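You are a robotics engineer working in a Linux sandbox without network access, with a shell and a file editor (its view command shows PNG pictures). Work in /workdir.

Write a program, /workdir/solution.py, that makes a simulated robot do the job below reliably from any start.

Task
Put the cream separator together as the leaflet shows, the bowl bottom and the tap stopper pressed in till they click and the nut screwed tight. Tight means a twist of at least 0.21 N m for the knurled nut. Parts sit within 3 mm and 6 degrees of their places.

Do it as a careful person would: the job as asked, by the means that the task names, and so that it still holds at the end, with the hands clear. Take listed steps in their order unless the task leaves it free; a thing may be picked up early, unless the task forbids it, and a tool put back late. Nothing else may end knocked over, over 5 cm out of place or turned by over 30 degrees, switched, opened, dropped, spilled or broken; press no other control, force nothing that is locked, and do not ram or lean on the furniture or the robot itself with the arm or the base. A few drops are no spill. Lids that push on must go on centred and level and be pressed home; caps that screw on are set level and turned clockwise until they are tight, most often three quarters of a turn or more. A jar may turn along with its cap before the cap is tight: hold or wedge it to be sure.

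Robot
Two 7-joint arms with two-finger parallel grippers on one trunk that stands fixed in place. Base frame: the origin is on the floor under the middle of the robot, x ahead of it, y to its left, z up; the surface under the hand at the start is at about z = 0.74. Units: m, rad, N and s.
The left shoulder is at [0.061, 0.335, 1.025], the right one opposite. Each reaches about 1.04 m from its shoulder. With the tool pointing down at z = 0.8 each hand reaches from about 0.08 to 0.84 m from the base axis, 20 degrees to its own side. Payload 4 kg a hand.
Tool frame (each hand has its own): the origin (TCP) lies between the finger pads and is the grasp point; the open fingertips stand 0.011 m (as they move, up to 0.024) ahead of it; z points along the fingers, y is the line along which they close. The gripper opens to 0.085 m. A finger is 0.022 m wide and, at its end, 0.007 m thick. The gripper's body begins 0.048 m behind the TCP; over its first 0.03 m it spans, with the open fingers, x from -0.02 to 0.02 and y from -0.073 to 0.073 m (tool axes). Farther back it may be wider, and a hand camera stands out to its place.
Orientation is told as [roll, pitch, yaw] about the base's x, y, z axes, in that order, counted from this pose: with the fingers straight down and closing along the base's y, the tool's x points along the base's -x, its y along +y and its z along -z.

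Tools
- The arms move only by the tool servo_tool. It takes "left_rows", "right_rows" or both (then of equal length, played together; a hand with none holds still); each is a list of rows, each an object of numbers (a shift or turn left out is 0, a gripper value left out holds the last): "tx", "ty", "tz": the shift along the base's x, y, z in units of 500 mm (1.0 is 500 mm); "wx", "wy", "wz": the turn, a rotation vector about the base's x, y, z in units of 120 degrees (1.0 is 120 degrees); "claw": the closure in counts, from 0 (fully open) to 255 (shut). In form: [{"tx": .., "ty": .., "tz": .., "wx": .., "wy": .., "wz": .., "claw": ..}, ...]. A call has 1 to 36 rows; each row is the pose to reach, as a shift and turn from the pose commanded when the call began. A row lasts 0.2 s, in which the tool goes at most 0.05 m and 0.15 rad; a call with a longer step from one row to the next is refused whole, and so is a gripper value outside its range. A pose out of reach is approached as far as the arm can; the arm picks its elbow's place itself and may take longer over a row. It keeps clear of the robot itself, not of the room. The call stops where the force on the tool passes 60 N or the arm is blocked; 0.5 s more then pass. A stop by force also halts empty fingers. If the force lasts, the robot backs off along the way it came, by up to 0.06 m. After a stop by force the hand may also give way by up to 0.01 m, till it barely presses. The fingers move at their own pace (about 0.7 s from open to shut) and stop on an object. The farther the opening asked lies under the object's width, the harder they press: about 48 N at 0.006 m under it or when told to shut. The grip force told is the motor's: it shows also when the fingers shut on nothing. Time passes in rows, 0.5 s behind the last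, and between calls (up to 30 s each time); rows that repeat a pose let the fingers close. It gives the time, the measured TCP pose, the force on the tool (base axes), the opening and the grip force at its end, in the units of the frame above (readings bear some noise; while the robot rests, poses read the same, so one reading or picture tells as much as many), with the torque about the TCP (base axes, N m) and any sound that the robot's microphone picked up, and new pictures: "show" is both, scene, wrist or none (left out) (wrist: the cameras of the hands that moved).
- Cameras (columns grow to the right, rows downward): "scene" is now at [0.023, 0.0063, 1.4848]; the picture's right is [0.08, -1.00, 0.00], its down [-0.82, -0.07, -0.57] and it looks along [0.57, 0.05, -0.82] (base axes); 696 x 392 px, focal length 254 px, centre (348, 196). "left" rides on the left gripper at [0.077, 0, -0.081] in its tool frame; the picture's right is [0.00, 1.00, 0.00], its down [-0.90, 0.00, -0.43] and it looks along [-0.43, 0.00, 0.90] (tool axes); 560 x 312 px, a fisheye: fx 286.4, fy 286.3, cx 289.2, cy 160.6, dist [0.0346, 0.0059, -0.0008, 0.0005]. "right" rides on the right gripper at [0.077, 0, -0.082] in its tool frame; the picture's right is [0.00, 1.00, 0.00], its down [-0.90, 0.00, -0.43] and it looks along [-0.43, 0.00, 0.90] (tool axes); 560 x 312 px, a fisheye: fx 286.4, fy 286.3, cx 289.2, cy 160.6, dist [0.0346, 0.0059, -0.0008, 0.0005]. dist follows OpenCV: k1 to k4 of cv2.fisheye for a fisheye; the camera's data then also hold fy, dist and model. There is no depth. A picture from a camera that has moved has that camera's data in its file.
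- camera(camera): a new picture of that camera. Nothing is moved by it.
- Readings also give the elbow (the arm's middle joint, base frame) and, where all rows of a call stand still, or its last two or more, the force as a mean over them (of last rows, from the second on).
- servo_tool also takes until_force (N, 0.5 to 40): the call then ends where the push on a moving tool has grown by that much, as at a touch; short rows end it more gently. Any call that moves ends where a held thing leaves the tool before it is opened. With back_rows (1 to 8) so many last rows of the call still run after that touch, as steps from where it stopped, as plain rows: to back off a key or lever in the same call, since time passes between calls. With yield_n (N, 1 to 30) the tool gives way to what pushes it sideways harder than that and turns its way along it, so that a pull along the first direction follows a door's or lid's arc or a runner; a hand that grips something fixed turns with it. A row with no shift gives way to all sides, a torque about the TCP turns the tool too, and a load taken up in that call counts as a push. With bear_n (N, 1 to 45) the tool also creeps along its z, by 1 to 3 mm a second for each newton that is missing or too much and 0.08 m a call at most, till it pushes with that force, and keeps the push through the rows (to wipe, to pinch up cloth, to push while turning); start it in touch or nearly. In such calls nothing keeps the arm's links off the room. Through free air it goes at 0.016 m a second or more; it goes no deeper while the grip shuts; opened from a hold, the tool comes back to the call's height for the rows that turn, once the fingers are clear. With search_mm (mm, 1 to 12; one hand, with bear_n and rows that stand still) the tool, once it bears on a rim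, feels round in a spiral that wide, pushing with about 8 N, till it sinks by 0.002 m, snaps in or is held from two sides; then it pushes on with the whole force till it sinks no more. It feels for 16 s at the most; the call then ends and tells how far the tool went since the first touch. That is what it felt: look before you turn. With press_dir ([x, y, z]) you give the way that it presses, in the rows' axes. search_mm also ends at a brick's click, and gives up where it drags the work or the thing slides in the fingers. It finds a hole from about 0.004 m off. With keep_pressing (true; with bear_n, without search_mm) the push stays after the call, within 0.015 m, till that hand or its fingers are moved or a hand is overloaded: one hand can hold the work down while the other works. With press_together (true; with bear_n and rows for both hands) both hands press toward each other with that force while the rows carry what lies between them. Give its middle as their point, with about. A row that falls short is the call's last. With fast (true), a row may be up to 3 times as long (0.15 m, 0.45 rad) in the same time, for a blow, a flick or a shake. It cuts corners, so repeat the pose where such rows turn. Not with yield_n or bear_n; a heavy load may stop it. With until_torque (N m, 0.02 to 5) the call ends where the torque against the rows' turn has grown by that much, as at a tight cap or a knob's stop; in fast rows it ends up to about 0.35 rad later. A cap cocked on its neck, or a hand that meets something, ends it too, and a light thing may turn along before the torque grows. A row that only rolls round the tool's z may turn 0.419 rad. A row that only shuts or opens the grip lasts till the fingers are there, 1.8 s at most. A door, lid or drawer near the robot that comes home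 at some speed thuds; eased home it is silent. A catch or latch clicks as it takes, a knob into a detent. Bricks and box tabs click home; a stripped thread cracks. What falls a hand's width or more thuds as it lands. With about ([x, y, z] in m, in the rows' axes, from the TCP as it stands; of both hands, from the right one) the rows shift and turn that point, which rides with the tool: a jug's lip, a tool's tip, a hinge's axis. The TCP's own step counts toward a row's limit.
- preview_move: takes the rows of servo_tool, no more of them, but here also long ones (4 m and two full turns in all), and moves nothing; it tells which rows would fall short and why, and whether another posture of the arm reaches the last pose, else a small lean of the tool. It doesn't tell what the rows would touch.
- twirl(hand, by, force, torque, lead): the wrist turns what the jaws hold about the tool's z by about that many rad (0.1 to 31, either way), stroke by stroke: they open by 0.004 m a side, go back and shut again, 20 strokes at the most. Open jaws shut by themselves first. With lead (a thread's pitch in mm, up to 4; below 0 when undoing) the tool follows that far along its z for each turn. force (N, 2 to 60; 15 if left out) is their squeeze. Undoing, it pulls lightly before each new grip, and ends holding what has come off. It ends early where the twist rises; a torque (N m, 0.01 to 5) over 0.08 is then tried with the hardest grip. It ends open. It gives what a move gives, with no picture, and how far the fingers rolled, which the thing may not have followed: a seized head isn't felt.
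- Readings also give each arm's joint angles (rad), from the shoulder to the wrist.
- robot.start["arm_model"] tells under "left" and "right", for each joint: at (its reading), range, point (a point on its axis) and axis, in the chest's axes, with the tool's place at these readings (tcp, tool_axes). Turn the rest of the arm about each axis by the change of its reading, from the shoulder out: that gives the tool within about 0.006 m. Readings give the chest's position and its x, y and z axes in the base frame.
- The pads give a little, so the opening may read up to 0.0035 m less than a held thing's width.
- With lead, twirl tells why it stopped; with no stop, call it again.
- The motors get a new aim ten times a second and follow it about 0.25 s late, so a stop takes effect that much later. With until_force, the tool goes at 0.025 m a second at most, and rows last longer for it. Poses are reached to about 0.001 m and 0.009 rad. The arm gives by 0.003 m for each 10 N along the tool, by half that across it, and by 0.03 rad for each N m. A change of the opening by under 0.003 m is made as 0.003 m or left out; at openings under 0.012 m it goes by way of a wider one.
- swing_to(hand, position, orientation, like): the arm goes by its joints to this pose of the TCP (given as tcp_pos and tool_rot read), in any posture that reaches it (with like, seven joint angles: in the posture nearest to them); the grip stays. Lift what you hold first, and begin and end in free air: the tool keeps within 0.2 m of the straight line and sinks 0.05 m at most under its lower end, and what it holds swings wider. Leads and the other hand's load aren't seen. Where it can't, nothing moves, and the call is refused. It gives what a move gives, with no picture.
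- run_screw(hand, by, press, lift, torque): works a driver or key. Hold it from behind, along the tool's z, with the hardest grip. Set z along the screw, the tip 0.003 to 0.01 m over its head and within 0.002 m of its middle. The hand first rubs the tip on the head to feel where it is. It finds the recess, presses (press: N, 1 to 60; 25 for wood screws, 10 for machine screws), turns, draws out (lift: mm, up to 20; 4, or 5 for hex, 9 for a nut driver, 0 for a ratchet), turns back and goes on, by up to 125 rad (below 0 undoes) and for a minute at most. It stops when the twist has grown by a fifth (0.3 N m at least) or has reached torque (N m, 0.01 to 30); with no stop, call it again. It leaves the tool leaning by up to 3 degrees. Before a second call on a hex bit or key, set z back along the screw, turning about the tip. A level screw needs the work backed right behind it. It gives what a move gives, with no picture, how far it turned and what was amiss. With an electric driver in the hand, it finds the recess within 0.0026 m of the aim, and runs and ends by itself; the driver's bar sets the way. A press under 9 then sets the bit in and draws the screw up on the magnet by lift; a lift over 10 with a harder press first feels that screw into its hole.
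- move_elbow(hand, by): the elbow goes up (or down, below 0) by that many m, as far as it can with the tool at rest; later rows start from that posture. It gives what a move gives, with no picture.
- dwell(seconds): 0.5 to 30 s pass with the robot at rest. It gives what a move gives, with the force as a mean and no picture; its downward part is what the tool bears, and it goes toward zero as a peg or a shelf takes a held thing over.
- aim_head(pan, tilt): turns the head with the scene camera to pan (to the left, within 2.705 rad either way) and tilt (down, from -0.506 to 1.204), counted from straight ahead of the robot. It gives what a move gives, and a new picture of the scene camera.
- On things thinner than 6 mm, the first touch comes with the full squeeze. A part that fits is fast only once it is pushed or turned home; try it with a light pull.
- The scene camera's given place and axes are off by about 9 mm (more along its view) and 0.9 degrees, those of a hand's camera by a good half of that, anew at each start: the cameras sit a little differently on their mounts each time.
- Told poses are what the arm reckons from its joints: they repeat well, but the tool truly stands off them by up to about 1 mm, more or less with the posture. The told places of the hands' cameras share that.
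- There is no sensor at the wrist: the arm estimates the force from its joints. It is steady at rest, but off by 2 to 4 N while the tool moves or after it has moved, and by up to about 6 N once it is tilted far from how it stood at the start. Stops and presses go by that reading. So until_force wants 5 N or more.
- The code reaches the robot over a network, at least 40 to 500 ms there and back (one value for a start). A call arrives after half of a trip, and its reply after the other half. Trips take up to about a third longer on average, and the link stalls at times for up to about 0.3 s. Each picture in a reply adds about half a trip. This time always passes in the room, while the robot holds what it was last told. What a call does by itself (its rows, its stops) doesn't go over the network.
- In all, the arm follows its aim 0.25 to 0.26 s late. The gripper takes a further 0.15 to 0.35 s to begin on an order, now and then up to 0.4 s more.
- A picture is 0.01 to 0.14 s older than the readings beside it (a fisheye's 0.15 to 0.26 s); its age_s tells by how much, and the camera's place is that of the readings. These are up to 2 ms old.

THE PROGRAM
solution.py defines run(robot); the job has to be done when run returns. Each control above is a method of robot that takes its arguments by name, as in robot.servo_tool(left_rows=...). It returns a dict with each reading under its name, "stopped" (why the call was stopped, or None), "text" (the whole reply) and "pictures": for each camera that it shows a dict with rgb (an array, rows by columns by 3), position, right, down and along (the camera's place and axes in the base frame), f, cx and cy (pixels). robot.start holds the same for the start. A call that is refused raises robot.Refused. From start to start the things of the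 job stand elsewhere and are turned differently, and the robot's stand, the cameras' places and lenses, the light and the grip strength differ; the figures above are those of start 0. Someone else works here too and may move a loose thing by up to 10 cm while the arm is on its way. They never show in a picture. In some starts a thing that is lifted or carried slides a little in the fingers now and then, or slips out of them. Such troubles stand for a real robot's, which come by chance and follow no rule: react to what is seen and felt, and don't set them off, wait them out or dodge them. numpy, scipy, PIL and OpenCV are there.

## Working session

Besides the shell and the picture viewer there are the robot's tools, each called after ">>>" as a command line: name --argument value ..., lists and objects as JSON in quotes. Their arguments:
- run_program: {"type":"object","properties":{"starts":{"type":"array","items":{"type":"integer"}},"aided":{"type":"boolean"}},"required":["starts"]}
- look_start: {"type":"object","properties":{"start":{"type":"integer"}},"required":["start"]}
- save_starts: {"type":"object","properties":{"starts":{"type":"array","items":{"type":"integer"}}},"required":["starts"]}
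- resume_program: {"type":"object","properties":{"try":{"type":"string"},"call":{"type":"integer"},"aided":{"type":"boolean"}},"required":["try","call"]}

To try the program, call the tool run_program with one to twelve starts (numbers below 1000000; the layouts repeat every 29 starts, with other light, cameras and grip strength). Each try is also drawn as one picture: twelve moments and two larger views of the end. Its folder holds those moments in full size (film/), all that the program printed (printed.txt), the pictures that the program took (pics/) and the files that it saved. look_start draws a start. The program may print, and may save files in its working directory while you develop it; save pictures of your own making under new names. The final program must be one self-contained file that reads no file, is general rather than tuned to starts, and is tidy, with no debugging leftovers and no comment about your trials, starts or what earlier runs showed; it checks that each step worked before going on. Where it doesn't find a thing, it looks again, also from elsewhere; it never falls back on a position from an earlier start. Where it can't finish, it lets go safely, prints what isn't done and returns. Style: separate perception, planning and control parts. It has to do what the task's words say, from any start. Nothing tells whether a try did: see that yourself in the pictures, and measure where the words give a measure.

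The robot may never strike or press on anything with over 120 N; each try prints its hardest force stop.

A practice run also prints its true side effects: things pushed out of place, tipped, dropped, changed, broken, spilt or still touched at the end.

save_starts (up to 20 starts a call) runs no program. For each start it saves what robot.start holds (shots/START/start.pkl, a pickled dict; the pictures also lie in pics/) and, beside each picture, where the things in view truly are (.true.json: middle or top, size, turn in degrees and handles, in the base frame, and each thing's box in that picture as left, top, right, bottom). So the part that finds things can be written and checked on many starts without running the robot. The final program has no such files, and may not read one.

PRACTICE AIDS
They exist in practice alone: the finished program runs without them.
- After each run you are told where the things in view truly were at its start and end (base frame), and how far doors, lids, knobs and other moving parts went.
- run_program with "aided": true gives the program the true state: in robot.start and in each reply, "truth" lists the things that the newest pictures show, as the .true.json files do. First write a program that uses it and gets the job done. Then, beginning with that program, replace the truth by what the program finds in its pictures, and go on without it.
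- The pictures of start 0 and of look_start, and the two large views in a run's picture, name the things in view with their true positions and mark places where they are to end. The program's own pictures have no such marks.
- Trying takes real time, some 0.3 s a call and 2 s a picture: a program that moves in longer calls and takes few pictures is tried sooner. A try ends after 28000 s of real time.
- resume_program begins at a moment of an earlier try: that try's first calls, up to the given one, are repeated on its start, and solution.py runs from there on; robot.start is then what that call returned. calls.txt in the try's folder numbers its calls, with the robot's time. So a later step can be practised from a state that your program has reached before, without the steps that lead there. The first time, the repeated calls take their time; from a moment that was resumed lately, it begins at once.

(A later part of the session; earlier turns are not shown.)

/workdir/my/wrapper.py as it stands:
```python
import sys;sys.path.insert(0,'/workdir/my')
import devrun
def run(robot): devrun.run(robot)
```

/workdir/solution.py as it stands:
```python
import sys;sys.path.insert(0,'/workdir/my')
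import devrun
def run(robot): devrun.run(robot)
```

View /workdir/runs/043_start3023/film.png

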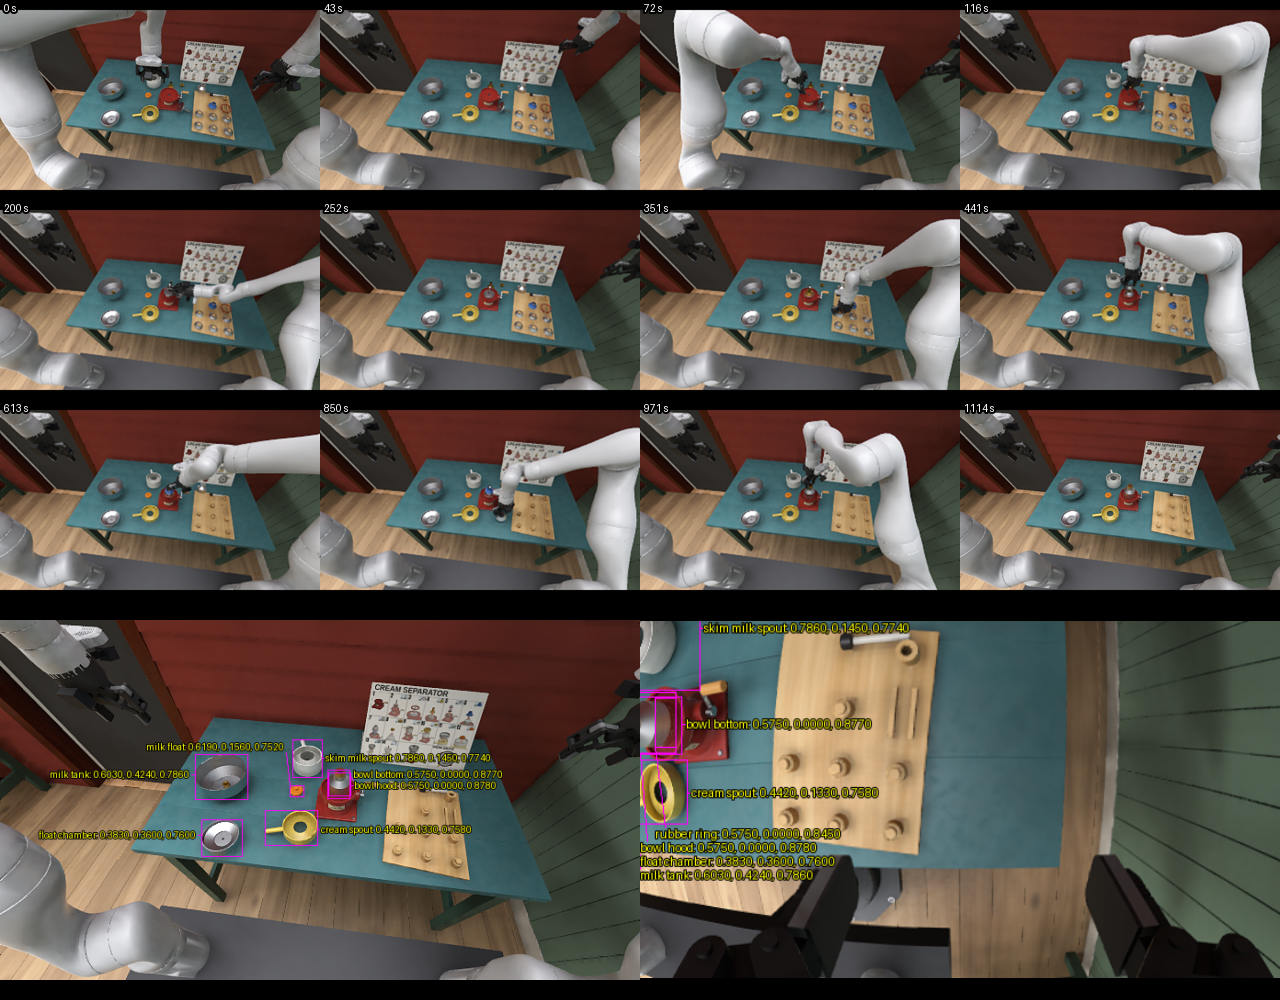

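```bash
cd /workdir/my; grep -n "" ../runs/043_start3023/log.txt | sed -n 18,62p | cut -c1-170; : > resume.txt
export OMP_NUM_THREADS=1 OPENBLAS_NUM_THREADS=1; timeout 500 python3 t18.py $(ls ../runs | grep '^042_') 2>&1 | cut -c1-330
```

```text
18:362 t688 w46 servo_tool right {'right_rows': 2} p[ 651.9 -153.2  930.7] F[-0.9  0.1 -0.5] g85.2  
19:364 t692 w48 servo_tool right {'right_rows': 13} p[ 634.5 -157.8  930.9] F[-0.5  0.3  0.5] g85.2  
20:365 t693 w49 servo_tool right {'right_rows': 2} p[ 634.5 -157.7  931. ] F[-0.5  0.6  0.4] g85.2  
21:   rest bowl hood True s0.58 p[ 658.5 -125.9  787. ] d[-0.   0.1 -0.4] t120.5
22:   noplan bowl hood 10s
23:   noplan bowl hood 12s
24:367 t717 w82 servo_tool right {'right_rows': 1} p[ 634.5 -157.7  930.9] F[-0.5  0.5  0.4] g0.0  
25:368 t721 w84 servo_tool right {'right_rows': 15} p[ 614.4 -164.9  866.4] F[ 0.1 -0.2 -0.2] g0.0  
26:369 t724 w86 servo_tool right {'right_rows': 14, 'until_force': 16.0} p[ 595.  -178.8  812.8] F[-0.3  1.3  0.2] g0.0  
27:370 t727 w88 servo_tool right {'right_rows': 5, 'until_force': 8.0} p[ 594.3 -178.1  767.8] F[-0.7  0.3  0.6] g0.0  
28:371 t730 w91 servo_tool right {'right_rows': 7, 'until_force': 10.0} p[ 633.8 -154.9  767.4] F[-0.2  0.5  0.2] g0.0  
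29:372 t732 w92 servo_tool right {'right_rows': 4} p[ 634. -156.  813.] F[-0.6 -0.4 -1. ] g0.0  
30:## Step 11: no grip on the bowl hood had room.
31:373 t735 w93 servo_tool right {'right_rows': 9} p[ 623.5 -157.8 1090.9] F[-0.3 -0.2  0.2] g84.8  
32:374 t737 w94 servo_tool right {'right_rows': 2} p[ 623.3 -156.9 1092.1] F[-0.2 -0.4  0. ] g84.8  
33:376 t739 w96 servo_tool right {'right_rows': 5} p[ 517.9 -124.3 1051.8] F[ 0.4 -0.1  0.9] g84.8  
34:377 t740 w96 servo_tool right {'right_rows': 2} p[ 518.3 -124.1 1051.9] F[ 0.7 -0.1  0.7] g84.8  
35:379 t744 w99 servo_tool right {'right_rows': 13} p[ 680.4 -286.1 1051.9] F[-1.5  0.  -0.4] g84.8  
36:380 t745 w100 servo_tool right {'right_rows': 2} p[ 680.5 -286.2 1051.7] F[-1.3 -0.2 -0.4] g84.8  
37:   rest knurled nut True s0.78 p[760.  -97.3 740. ] d[ 0.1  0.2 -0. ] t0.0
38:   search bowl hood OpenGround 1s s0.27 c[ 692.  -117.3  786.8] t17
39:   search bowl hood OpenGround 11s s0.59 c[ 683.8 -124.3  770.9] t117
40:382 t759 w118 servo_tool right {'right_rows': 9} p[ 646.5 -147.4  924.2] F[-0.6  0.1 -0.6] g84.8  
41:383 t760 w118 servo_tool right {'right_rows': 2} p[ 646.5 -146.2  924.7] F[-0.7  0.5 -1. ] g84.8  
42:385 t765 w122 servo_tool right {'right_rows': 17} p[ 683.5 -136.9  928.8] F[ 0.6 -0.6 -0.3] g84.8  
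43:386 t766 w123 servo_tool right {'right_rows': 2} p[ 683.4 -137.2  929.2] F[ 0.6 -0.7 -0.4] g84.8  
44:   found bowl hood True s0.57 c[ 684.  -124.4  771.1] t118
45:388 t771 w127 servo_tool right {'right_rows': 17} p[ 646.7 -146.3  924.7] F[-0.2 -0.2 -0.7] g84.8  
46:389 t772 w128 servo_tool right {'right_rows': 2} p[ 646.9 -146.3  924.7] F[-0.3  0.5 -0.5] g84.8  
47:391 t777 w131 servo_tool right {'right_rows': 17} p[ 683.8 -136.9  930.1] F[-0.4  0.8 -0.2] g84.8  
48:392 t778 w132 servo_tool right {'right_rows': 2} p[ 683.7 -137.4  930. ] F[-0.4  0.7 -0.1] g84.8  
49:   rest knurled nut True s0.77 p[759.9 -97.9 740. ] d[-0.1 -0.6 -0. ] t0.0
50:   rest bowl hood True s0.57 p[ 703.1 -105.   785.6] d[ 0.1 -0.2  0.2] t117.8
51:   plan bowl hood right finalFalse c5.3 lean-90 tilt40/45 drop0 h14 1s
52:394 t783 w137 servo_tool right {'right_rows': 12} p[ 700.7 -131.3  865.7] F[-1.6  0.1 -1.3] g84.8  
53:395 t786 w139 servo_tool right {'right_rows': 8, 'until_force': 16.0} p[ 711.9 -127.6  823.4] F[-0.1 -1.1  0.5] g84.8  
54:396 t787 w139 servo_tool right {'right_rows': 2} p[ 711.8 -127.5  823.5] F[-0.1 -1.   0.5] g84.8  
55:   rest knurled nut True s0.81 p[759.8 -98.  740. ] d[-0. -0.  0.] t0.0
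56:   rest bowl hood True s0.54 p[ 703.1 -105.2  786. ] d[ 0.  -0.1  0.4] t118.1
57:398 t790 w142 servo_tool right {'right_rows': 4, 'until_force': 10.0} p[ 694.  -118.4  783. ] F[-0.7 -1.6  0.1] g84.8  
58:399 t791 w143 servo_tool right {'right_rows': 1} p[ 694.3 -118.2  783.6] F[-0.6 -1.6  0.4] g71.6  
59:400 t794 w145 servo_tool right {'right_rows': 3, 'until_force': 18.0} p[ 711.6 -127.3  823.9] F[-1.6 -1.2 -2.5] g71.6  
60:401 t795 w146 servo_tool right {'right_rows': 2} p[ 711.6 -127.5  823.7] F[-1.6 -1.2 -2.5] g71.6  
61:   held bowl hood s0.53 d[ 0.1 -0.   0.2] r[ 0.  -0.  -0.1] 
62:403 t802 w153 servo_tool right {'right_rows': 27} p[428.2 -81.8 799.4] F[-1.3  1.1 -1. ] g71.6  
042_start3013 | tank l c0.8 l12 t12 | stop r* c2.3 l90 t2 r c3.2 l66 t26 KNOB right 15 [16s]
042_start3014 | stop r* c2.5 l90 t4 r c2.9 l66 t21 KNOB left 0 [17s]
042_start3016 KNOB right 15 [12s]
042_start3015 | nut l c6.0 l2 t1 KNOB left 15 [23s]
042_start3017 | bott r c3.6 l50 t62 | tank l c0.9 l12 t12 | stop r* c2.1 l120 t24 r c3.2 l66 t26 KNOB right 15 [12s]
042_start3018 | bott l* c6.1 l111 t28 l c0.3 l0 t0 KNOB left 0 [22s]
042_start3020 | tank l c0.2 l6 t6 | stop r* c1.1 l105 t12 l c2.6 l58 t29 KNOB right 15 [13s]
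042_start3019 | bott r c5.9 l82 t33 | nut r c9.4 l3 t3 23s | tank l c0.3 l12 t12 KNOB left 30 [34s]
042_start3021 | bott l c3.7 l90 t26 KNOB right 0 [19s]
042_start3022 | bott r c3.8 l66 t47 | nut r* c1.9 l36 t36 r c1.6 l0 t0 | tank l c0.3 l6 t6 | stop r* c1.4 l90 t3 r c2.7 l58 t29 KNOB right 15 [22s]
042_start3023 | nut r* c1.1 l12 t12 r c1.6 l0 t0 KNOB left 15 [16s]
042_start3024 KNOB left 0 [15s]
```

```bash
cd /workdir; rm -rf my/src_v8; cp -r src my/src_v8; cmp my/wrapper.py solution.py
```

```text
(no output)
```

>>> run_program --starts '[3025,3026,3027,3028,3029,3030,3031,3032,3033,3034,3035,3036]' --aided true

```text
start 3025: the program ran to its end; ended at 1317 s after 633 calls; force stops 0; side effects: none; picture: runs/044_start3025/film.png
truly, at the start (base frame, m): rubber ring middle [0.607, -0.359, 0.762], turned -88.0 degrees; milk distributor middle [0.726, -0.118, 0.771], turned 134.0 degrees; cone disc middle [0.425, -0.185, 0.77], turned -88.0 degrees; cone disc middle [0.428, -0.275, 0.77], turned -88.0 degrees; cone disc middle [0.431, -0.365, 0.77], turned -88.0 degrees; cone disc middle [0.513, -0.182, 0.77], turned -88.0 degrees; cone disc middle [0.516, -0.272, 0.77], turned -88.0 degrees; cone disc middle [0.519, -0.362, 0.77], turned -88.0 degrees; necked disc middle [0.604, -0.269, 0.776], turned -88.0 degrees; bowl hood middle [0.714, -0.29, 0.781], turned 7.0 degrees; skim milk spout middle [0.623, 0.231, 0.774], turned -80.0 degrees; cream spout middle [0.416, 0.268, 0.758], turned -74.0 degrees; float chamber middle [0.395, 0.47, 0.76], turned 161.0 degrees; milk tank middle [0.65, 0.481, 0.786], turned -174.0 degrees; milk float middle [0.435, -0.058, 0.752], turned -114.0 degrees; bowl bottom middle [0.649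, -0.13, 0.766], turned 60.0 degrees
truly, at the end (base frame, m): skim milk spout middle [0.576, 0.084, 0.865], turned -91.0 degrees; cream spout middle [0.555, 0.057, 0.91], turned -91.0 degrees; float chamber middle [0.576, 0.05, 0.941], turned 93.0 degrees; milk tank middle [0.575, 0.05, 1.0], turned 138.0 degrees; tap stopper middle [0.575, 0.05, 1.017], turned -96.0 degrees
The separator is assembled.

start 3026: the program ran to its end; ended at 1297 s after 590 calls; force stops 0; side effects: none; picture: runs/044_start3026/film.png
truly, at the start (base frame, m): rubber ring middle [0.531, -0.449, 0.762], turned -81.0 degrees; milk distributor middle [0.661, -0.156, 0.765], turned 62.0 degrees; cone disc middle [0.329, -0.299, 0.77], turned -81.0 degrees; cone disc middle [0.343, -0.388, 0.77], turned -81.0 degrees; cone disc middle [0.357, -0.477, 0.77], turned -81.0 degrees; cone disc middle [0.416, -0.285, 0.77], turned -81.0 degrees; cone disc middle [0.43, -0.374, 0.77], turned -81.0 degrees; cone disc middle [0.444, -0.463, 0.77], turned -81.0 degrees; necked disc middle [0.517, -0.36, 0.776], turned -81.0 degrees; bowl hood middle [0.369, -0.131, 0.771], turned -119.0 degrees; skim milk spout middle [0.708, 0.022, 0.774], turned -110.0 degrees; cream spout middle [0.479, 0.14, 0.758], turned -10.0 degrees; float chamber middle [0.386, 0.445, 0.76], turned -151.0 degrees; milk tank middle [0.594, 0.372, 0.786], turned 9.0 degrees; milk float middle [0.481, -0.162, 0.752], turned 27.0 degrees; bowl bottom middle [0.706, -0.219, 0.762], turned -30.0 degrees
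truly, at the end (base frame, m): skim milk spout middle [0.526, -0.016, 0.865], turned -91.0 degrees; cream spout middle [0.505, -0.044, 0.91], turned -89.0 degrees; float chamber middle [0.526, -0.05, 0.941], turned 158.0 degrees; milk tank middle [0.525, -0.05, 1.0], turned -41.0 degrees; tap stopper middle [0.525, -0.05, 1.017], turned -111.0 degrees; drying board middle [0.474, -0.367, 0.76], turned -81.0 degrees
The separator is assembled.

start 3027: the program ran to its end; ended at 1545 s after 766 calls; force stops 0; side effects: none; picture: runs/044_start3027/film.png
truly, at the start (base frame, m): rubber ring middle [0.588, -0.363, 0.762], turned -87.0 degrees; milk distributor middle [0.694, -0.045, 0.765], turned 31.0 degrees; cone disc middle [0.402, -0.193, 0.77], turned -87.0 degrees; cone disc middle [0.407, -0.283, 0.77], turned -87.0 degrees; cone disc middle [0.412, -0.373, 0.77], turned -87.0 degrees; cone disc middle [0.49, -0.188, 0.77], turned -87.0 degrees; cone disc middle [0.495, -0.278, 0.77], turned -87.0 degrees; cone disc middle [0.5, -0.368, 0.77], turned -87.0 degrees; necked disc middle [0.583, -0.273, 0.776], turned -87.0 degrees; bowl hood middle [0.705, -0.292, 0.781], turned -27.0 degrees; skim milk spout middle [0.804, 0.138, 0.774], turned -124.0 degrees; cream spout middle [0.448, 0.241, 0.758], turned 81.0 degrees; float chamber middle [0.467, 0.541, 0.76], turned -18.0 degrees; milk tank middle [0.666, 0.463, 0.786], turned -94.0 degrees; milk float middle [0.423, 0.08, 0.752], turned 95.0 degrees; bowl bottom middle [0.573, -0.124, 0.766], turned 107.0 degrees
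truly, at the end (base frame, m): skim milk spout middle [0.575, 0.084, 0.865], turned -91.0 degrees; cream spout middle [0.554, 0.057, 0.91], turned -90.0 degrees; float chamber middle [0.576, 0.051, 0.941], turned -70.0 degrees; milk tank middle [0.575, 0.051, 1.0], turned -143.0 degrees; tap stopper middle [0.575, 0.051, 1.017], turned -113.0 degrees
Step 1: the bowl bottom is not where it was.
The separator is assembled.

start 3028: the program ran to its end; ended at 1365 s after 695 calls; force stops 0; side effects: none; picture: runs/044_start3028/film.png
truly, at the start (base frame, m): rubber ring middle [0.668, -0.349, 0.762], turned -88.0 degrees; milk distributor middle [0.63, -0.069, 0.765], turned 80.0 degrees; cone disc middle [0.487, -0.174, 0.77], turned -88.0 degrees; cone disc middle [0.489, -0.264, 0.77], turned -88.0 degrees; cone disc middle [0.492, -0.354, 0.77], turned -88.0 degrees; cone disc middle [0.575, -0.172, 0.77], turned -88.0 degrees; cone disc middle [0.577, -0.262, 0.77], turned -88.0 degrees; cone disc middle [0.58, -0.351, 0.77], turned -88.0 degrees; necked disc middle [0.665, -0.259, 0.776], turned -88.0 degrees; bowl hood middle [0.781, -0.273, 0.781], turned 104.0 degrees; skim milk spout middle [0.887, 0.105, 0.774], turned -139.0 degrees; cream spout middle [0.52, 0.21, 0.758], turned -92.0 degrees; float chamber middle [0.523, 0.412, 0.76], turned 163.0 degrees; milk tank middle [0.755, 0.407, 0.786], turned 21.0 degrees; milk float middle [0.477, 0.05, 0.752], turned -12.0 degrees; bowl bottom middle [0.5, -0.05, 0.762], turned 174.0 degrees
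truly, at the end (base frame, m): skim milk spout middle [0.675, 0.085, 0.865], turned -90.0 degrees; cream spout middle [0.654, 0.058, 0.91], turned -89.0 degrees; float chamber middle [0.675, 0.051, 0.941], turned 92.0 degrees; milk tank middle [0.675, 0.05, 1.0], turned -8.0 degrees; tap stopper middle [0.675, 0.05, 1.017], turned -111.0 degrees
Step 16: the fingers did not close on the milk float.
Step 18: the tap stopper slipped out of the fingers.
The separator is assembled.

start 3029: the program ran to its end; ended at 603 s after 257 calls; force stops 0; side effects: none; picture: runs/044_start3029/film.png
truly, at the start (base frame, m): rubber ring middle [0.571, -0.485, 0.762], turned -90.0 degrees; milk distributor middle [0.709, -0.048, 0.765], turned -23.0 degrees; cone disc middle [0.395, -0.305, 0.77], turned -90.0 degrees; cone disc middle [0.395, -0.395, 0.77], turned -90.0 degrees; cone disc middle [0.395, -0.485, 0.77], turned -90.0 degrees; cone disc middle [0.483, -0.305, 0.77], turned -90.0 degrees; cone disc middle [0.483, -0.395, 0.77], turned -90.0 degrees; cone disc middle [0.483, -0.485, 0.77], turned -90.0 degrees; necked disc middle [0.571, -0.395, 0.776], turned -90.0 degrees; bowl hood middle [0.708, -0.274, 0.777], turned -44.0 degrees; skim milk spout middle [0.724, 0.072, 0.774], turned -175.0 degrees; cream spout middle [0.473, 0.132, 0.758], turned -2.0 degrees; float chamber middle [0.46, 0.362, 0.76], turned 91.0 degrees; milk tank middle [0.737, 0.294, 0.786], turned -118.0 degrees; milk float middle [0.379, -0.172, 0.752], turned 163.0 degrees; bowl bottom middle [0.562, -0.575, 0.762], turned 6.0 degrees
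truly, at the end (base frame, m): rubber ring middle [0.568, -0.486, 0.762], turned -86.0 degrees; milk distributor middle [0.709, -0.048, 0.765], turned -23.0 degrees; cone disc middle [0.395, -0.305, 0.77], turned -90.0 degrees; cone disc middle [0.395, -0.395, 0.77], turned -90.0 degrees; cone disc middle [0.395, -0.485, 0.77], turned -90.0 degrees; cone disc middle [0.483, -0.305, 0.77], turned -90.0 degrees; cone disc middle [0.483, -0.395, 0.77], turned -90.0 degrees; cone disc middle [0.483, -0.485, 0.77], turned -90.0 degrees; necked disc middle [0.571, -0.395, 0.776], turned -90.0 degrees; bowl hood middle [0.708, -0.274, 0.777], turned -44.0 degrees; skim milk spout middle [0.724, 0.072, 0.774], turned -175.0 degrees; cream spout middle [0.473, 0.132, 0.758], turned -2.0 degrees; float chamber middle [0.46, 0.362, 0.76], turned 91.0 degrees; milk tank middle [0.737, 0.294, 0.786], turned -118.0 degrees; milk float middle [0.379, -0.172, 0.752], turned 163.0 degrees; bowl bottom middle [0.575, -0.1, 0.877], turned 120.0 degrees
Step 2: the rubber ring slipped out of the fingers.
Traceback (most recent call last):
  File "/workdir/my/sol.py", line 2734, in step
    self.attempt()
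    ~~~~~~~~~~~~^^
  File "/workdir/my/sol.py", line 2693, in attempt
    thing = self.next_part()
  File "/workdir/my/sol.py", line 2643, in next_part
    scene.loose.append(self.look_for(name))
                       ~~~~~~~~~~~~~^^^^^^
  File "/workdir/my/sol.py", line 2335, in look_for
    faint += [found] * (found.score > CHANCE)
             ~~~~~~~~^~~~~~~~~~~~~~~~~~~~~~~~
TypeError: can't multiply sequence by non-int of type 'numpy.bool'

start 3030: the program ran to its end; ended at 1797 s after 787 calls; force stops 1, the hardest at 60 N; side effects: none; picture: runs/044_start3030/film.png
truly, at the start (base frame, m): rubber ring middle [0.653, -0.361, 0.762], turned -91.0 degrees; milk distributor middle [0.82, -0.395, 0.765], turned -77.0 degrees; cone disc middle [0.481, -0.177, 0.77], turned -91.0 degrees; cone disc middle [0.479, -0.267, 0.77], turned -91.0 degrees; cone disc middle [0.477, -0.357, 0.77], turned -91.0 degrees; cone disc middle [0.568, -0.179, 0.77], turned -91.0 degrees; cone disc middle [0.567, -0.269, 0.77], turned -91.0 degrees; cone disc middle [0.565, -0.359, 0.77], turned -91.0 degrees; necked disc middle [0.655, -0.271, 0.776], turned -91.0 degrees; bowl hood middle [0.742, -0.273, 0.781], turned -91.0 degrees; skim milk spout middle [0.85, 0.184, 0.774], turned 103.0 degrees; cream spout middle [0.547, 0.252, 0.758], turned -33.0 degrees; float chamber middle [0.582, 0.532, 0.76], turned 35.0 degrees; milk tank middle [0.878, 0.438, 0.786], turned -37.0 degrees; bowl bottom middle [0.549, 0.025, 0.762], turned 44.0 degrees; knurled nut middle [0.704, 0.166, 0.746], turned -81.0 degrees
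truly, at the end (base frame, m): skim milk spout middle [0.675, 0.084, 0.865], turned -90.0 degrees; cream spout middle [0.655, 0.057, 0.91], turned -90.0 degrees; float chamber middle [0.676, 0.051, 0.941], turned -54.0 degrees; milk tank middle [0.675, 0.05, 1.0], turned -113.0 degrees; tap stopper middle [0.675, 0.05, 1.017], turned -102.0 degrees
Step 1: the bowl bottom slipped out of the fingers.
Step 2: the rubber ring slipped out of the fingers.
Step 13: the milk float slipped out of the fingers.
The separator is assembled.

start 3031: the program ran to its end; ended at 1432 s after 701 calls; force stops 0; side effects: none; picture: runs/044_start3031/film.png
truly, at the start (base frame, m): rubber ring middle [0.603, -0.378, 0.762], turned -92.0 degrees; milk distributor middle [0.688, -0.485, 0.765], turned 19.0 degrees; cone disc middle [0.434, -0.192, 0.77], turned -92.0 degrees; cone disc middle [0.431, -0.282, 0.77], turned -92.0 degrees; cone disc middle [0.427, -0.371, 0.77], turned -92.0 degrees; cone disc middle [0.522, -0.195, 0.77], turned -92.0 degrees; cone disc middle [0.519, -0.285, 0.77], turned -92.0 degrees; cone disc middle [0.515, -0.375, 0.77], turned -92.0 degrees; necked disc middle [0.607, -0.288, 0.776], turned -92.0 degrees; bowl hood middle [0.621, -0.203, 0.781], turned -7.0 degrees; skim milk spout middle [0.78, 0.2, 0.774], turned 106.0 degrees; cream spout middle [0.491, 0.178, 0.758], turned -28.0 degrees; float chamber middle [0.473, 0.374, 0.76], turned 70.0 degrees; milk tank middle [0.693, 0.449, 0.786], turned -171.0 degrees; milk float middle [0.463, -0.053, 0.752], turned 133.0 degrees; bowl bottom middle [0.716, -0.062, 0.762], turned 81.0 degrees
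truly, at the end (base frame, m): skim milk spout middle [0.626, 0.034, 0.865], turned -92.0 degrees; cream spout middle [0.605, 0.007, 0.91], turned -89.0 degrees; float chamber middle [0.626, 0.0, 0.941], turned 50.0 degrees; milk tank middle [0.625, 0.0, 1.0], turned 141.0 degrees; tap stopper middle [0.625, 0.0, 1.017], turned -111.0 degrees
The separator is assembled.

start 3032: the program ran to its end; ended at 1471 s after 650 calls; force stops 0; side effects: none; picture: runs/044_start3032/film.png
truly, at the start (base frame, m): rubber ring middle [0.571, -0.285, 0.762], turned -90.0 degrees; milk distributor middle [0.621, -0.055, 0.773], turned -76.0 degrees; cone disc middle [0.395, -0.105, 0.77], turned -90.0 degrees; cone disc middle [0.395, -0.195, 0.77], turned -90.0 degrees; cone disc middle [0.395, -0.285, 0.77], turned -90.0 degrees; cone disc middle [0.483, -0.105, 0.77], turned -90.0 degrees; cone disc middle [0.483, -0.195, 0.77], turned -90.0 degrees; cone disc middle [0.483, -0.285, 0.77], turned -90.0 degrees; necked disc middle [0.571, -0.195, 0.776], turned -90.0 degrees; bowl hood middle [0.723, -0.319, 0.776], turned 93.0 degrees; skim milk spout middle [0.747, 0.152, 0.774], turned 99.0 degrees; cream spout middle [0.497, 0.277, 0.758], turned -36.0 degrees; float chamber middle [0.511, 0.494, 0.76], turned -115.0 degrees; milk tank middle [0.744, 0.389, 0.786], turned 71.0 degrees; milk float middle [0.404, 0.092, 0.752], turned 7.0 degrees; bowl bottom middle [0.469, -0.014, 0.762], turned -179.0 degrees
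truly, at the end (base frame, m): skim milk spout middle [0.575, 0.134, 0.865], turned -89.0 degrees; cream spout middle [0.555, 0.108, 0.91], turned -92.0 degrees; float chamber middle [0.576, 0.1, 0.941], turned -161.0 degrees; milk tank middle [0.575, 0.1, 1.0], turned 37.0 degrees; tap stopper middle [0.575, 0.1, 1.017], turned -70.0 degrees
The separator is assembled.

start 3033: the program ran to its end; ended at 1237 s after 631 calls; force stops 0; side effects: none; picture: runs/044_start3033/film.png
truly, at the start (base frame, m): rubber ring middle [0.582, -0.456, 0.762], turned -89.0 degrees; milk distributor middle [0.695, -0.206, 0.77], turned 79.0 degrees; cone disc middle [0.403, -0.279, 0.77], turned -89.0 degrees; cone disc middle [0.404, -0.369, 0.77], turned -89.0 degrees; cone disc middle [0.406, -0.459, 0.77], turned -89.0 degrees; cone disc middle [0.491, -0.277, 0.77], turned -89.0 degrees; cone disc middle [0.492, -0.367, 0.77], turned -89.0 degrees; cone disc middle [0.494, -0.457, 0.77], turned -89.0 degrees; necked disc middle [0.58, -0.366, 0.776], turned -89.0 degrees; bowl hood middle [0.677, -0.447, 0.781], turned -89.0 degrees; skim milk spout middle [0.748, 0.1, 0.774], turned -178.0 degrees; cream spout middle [0.447, 0.106, 0.758], turned 26.0 degrees; float chamber middle [0.434, 0.315, 0.76], turned 160.0 degrees; milk tank middle [0.661, 0.376, 0.786], turned 107.0 degrees; milk float middle [0.401, -0.079, 0.752], turned 115.0 degrees; bowl bottom middle [0.704, -0.072, 0.762], turned 63.0 degrees
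truly, at the end (base frame, m): skim milk spout middle [0.576, -0.015, 0.865], turned -90.0 degrees; cream spout middle [0.554, -0.043, 0.91], turned -90.0 degrees; float chamber middle [0.576, -0.051, 0.941], turned 134.0 degrees; milk tank middle [0.575, -0.05, 1.0], turned 67.0 degrees; tap stopper middle [0.575, -0.05, 1.017], turned -66.0 degrees; drying board middle [0.537, -0.367, 0.76], turned -89.0 degrees
Step 2: the rubber ring slipped out of the fingers.
The separator is assembled.

start 3034: the program ran to its end; ended at 1203 s after 651 calls; force stops 0; side effects: none; picture: runs/044_start3034/film.png
truly, at the start (base frame, m): rubber ring middle [0.616, -0.342, 0.762], turned -88.0 degrees; milk distributor middle [0.768, -0.394, 0.765], turned 81.0 degrees; cone disc middle [0.432, -0.169, 0.77], turned -88.0 degrees; cone disc middle [0.436, -0.259, 0.77], turned -88.0 degrees; cone disc middle [0.44, -0.349, 0.77], turned -88.0 degrees; cone disc middle [0.52, -0.166, 0.77], turned -88.0 degrees; cone disc middle [0.524, -0.256, 0.77], turned -88.0 degrees; cone disc middle [0.528, -0.346, 0.77], turned -88.0 degrees; necked disc middle [0.612, -0.252, 0.776], turned -88.0 degrees; bowl hood middle [0.7, -0.248, 0.781], turned -88.0 degrees; skim milk spout middle [0.72, 0.2, 0.774], turned -6.0 degrees; cream spout middle [0.459, 0.185, 0.758], turned 7.0 degrees; float chamber middle [0.52, 0.405, 0.76], turned -117.0 degrees; milk tank middle [0.794, 0.423, 0.786], turned 9.0 degrees; milk float middle [0.508, -0.068, 0.752], turned 177.0 degrees; bowl bottom middle [0.82, -0.023, 0.762], turned -88.0 degrees
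truly, at the end (base frame, m): skim milk spout middle [0.626, 0.084, 0.865], turned -89.0 degrees; cream spout middle [0.604, 0.057, 0.91], turned -89.0 degrees; float chamber middle [0.626, 0.049, 0.941], turned -150.0 degrees; milk tank middle [0.625, 0.049, 1.0], turned -31.0 degrees; tap stopper middle [0.625, 0.049, 1.017], turned -84.0 degrees
Step 1: the bowl bottom is not where it was.
Step 11: the bowl hood slipped out of the fingers.
The separator is assembled.

start 3035: the program ran to its end; ended at 1326 s after 662 calls; force stops 0; side effects: none; picture: runs/044_start3035/film.png
truly, at the start (base frame, m): rubber ring middle [0.571, -0.335, 0.762], turned -90.0 degrees; milk distributor middle [0.581, -0.15, 0.775], turned 57.0 degrees; cone disc middle [0.395, -0.155, 0.77], turned -90.0 degrees; cone disc middle [0.395, -0.245, 0.77], turned -90.0 degrees; cone disc middle [0.395, -0.335, 0.77], turned -90.0 degrees; cone disc middle [0.483, -0.155, 0.77], turned -90.0 degrees; cone disc middle [0.483, -0.245, 0.77], turned -90.0 degrees; cone disc middle [0.483, -0.335, 0.77], turned -90.0 degrees; necked disc middle [0.571, -0.245, 0.776], turned -90.0 degrees; bowl hood middle [0.653, -0.469, 0.771], turned -161.0 degrees; skim milk spout middle [0.726, 0.098, 0.774], turned 59.0 degrees; cream spout middle [0.405, 0.212, 0.758], turned 125.0 degrees; float chamber middle [0.504, 0.425, 0.76], turned -34.0 degrees; milk tank middle [0.763, 0.4, 0.786], turned 92.0 degrees; milk float middle [0.507, -0.053, 0.752], turned -17.0 degrees; bowl bottom middle [0.775, -0.328, 0.762], turned 0.0 degrees
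truly, at the end (base frame, m): skim milk spout middle [0.575, 0.084, 0.865], turned -90.0 degrees; cream spout middle [0.554, 0.058, 0.91], turned -90.0 degrees; float chamber middle [0.575, 0.049, 0.941], turned -65.0 degrees; milk tank middle [0.574, 0.05, 1.0], turned 60.0 degrees; tap stopper middle [0.574, 0.05, 1.017], turned -144.0 degrees
Step 12: the knurled nut slipped out of the fingers.
The separator is assembled.

start 3036: the program ran to its end; ended at 1440 s after 705 calls; force stops 0; side effects: none; picture: runs/044_start3036/film.png
truly, at the start (base frame, m): rubber ring middle [0.568, -0.315, 0.762], turned -98.0 degrees; milk distributor middle [0.565, -0.445, 0.765], turned -66.0 degrees; cone disc middle [0.417, -0.113, 0.77], turned -98.0 degrees; cone disc middle [0.405, -0.203, 0.77], turned -98.0 degrees; cone disc middle [0.393, -0.292, 0.77], turned -98.0 degrees; cone disc middle [0.504, -0.125, 0.77], turned -98.0 degrees; cone disc middle [0.492, -0.214, 0.77], turned -98.0 degrees; cone disc middle [0.48, -0.303, 0.77], turned -98.0 degrees; necked disc middle [0.58, -0.226, 0.776], turned -98.0 degrees; bowl hood middle [0.71, -0.127, 0.778], turned 154.0 degrees; skim milk spout middle [0.674, 0.218, 0.774], turned 176.0 degrees; cream spout middle [0.449, 0.231, 0.758], turned 17.0 degrees; float chamber middle [0.463, 0.483, 0.76], turned 105.0 degrees; milk tank middle [0.677, 0.46, 0.786], turned 48.0 degrees; milk float middle [0.413, 0.074, 0.752], turned -119.0 degrees; bowl bottom middle [0.726, 0.025, 0.762], turned -136.0 degrees
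truly, at the end (base frame, m): skim milk spout middle [0.575, 0.084, 0.865], turned -90.0 degrees; cream spout middle [0.554, 0.058, 0.91], turned -91.0 degrees; float chamber middle [0.576, 0.051, 0.941], turned 60.0 degrees; milk tank middle [0.575, 0.05, 1.0], turned 13.0 degrees; tap stopper middle [0.575, 0.05, 1.017], turned 139.0 degrees
Step 11: the bowl hood is not where it was.
The separator is assembled.
```

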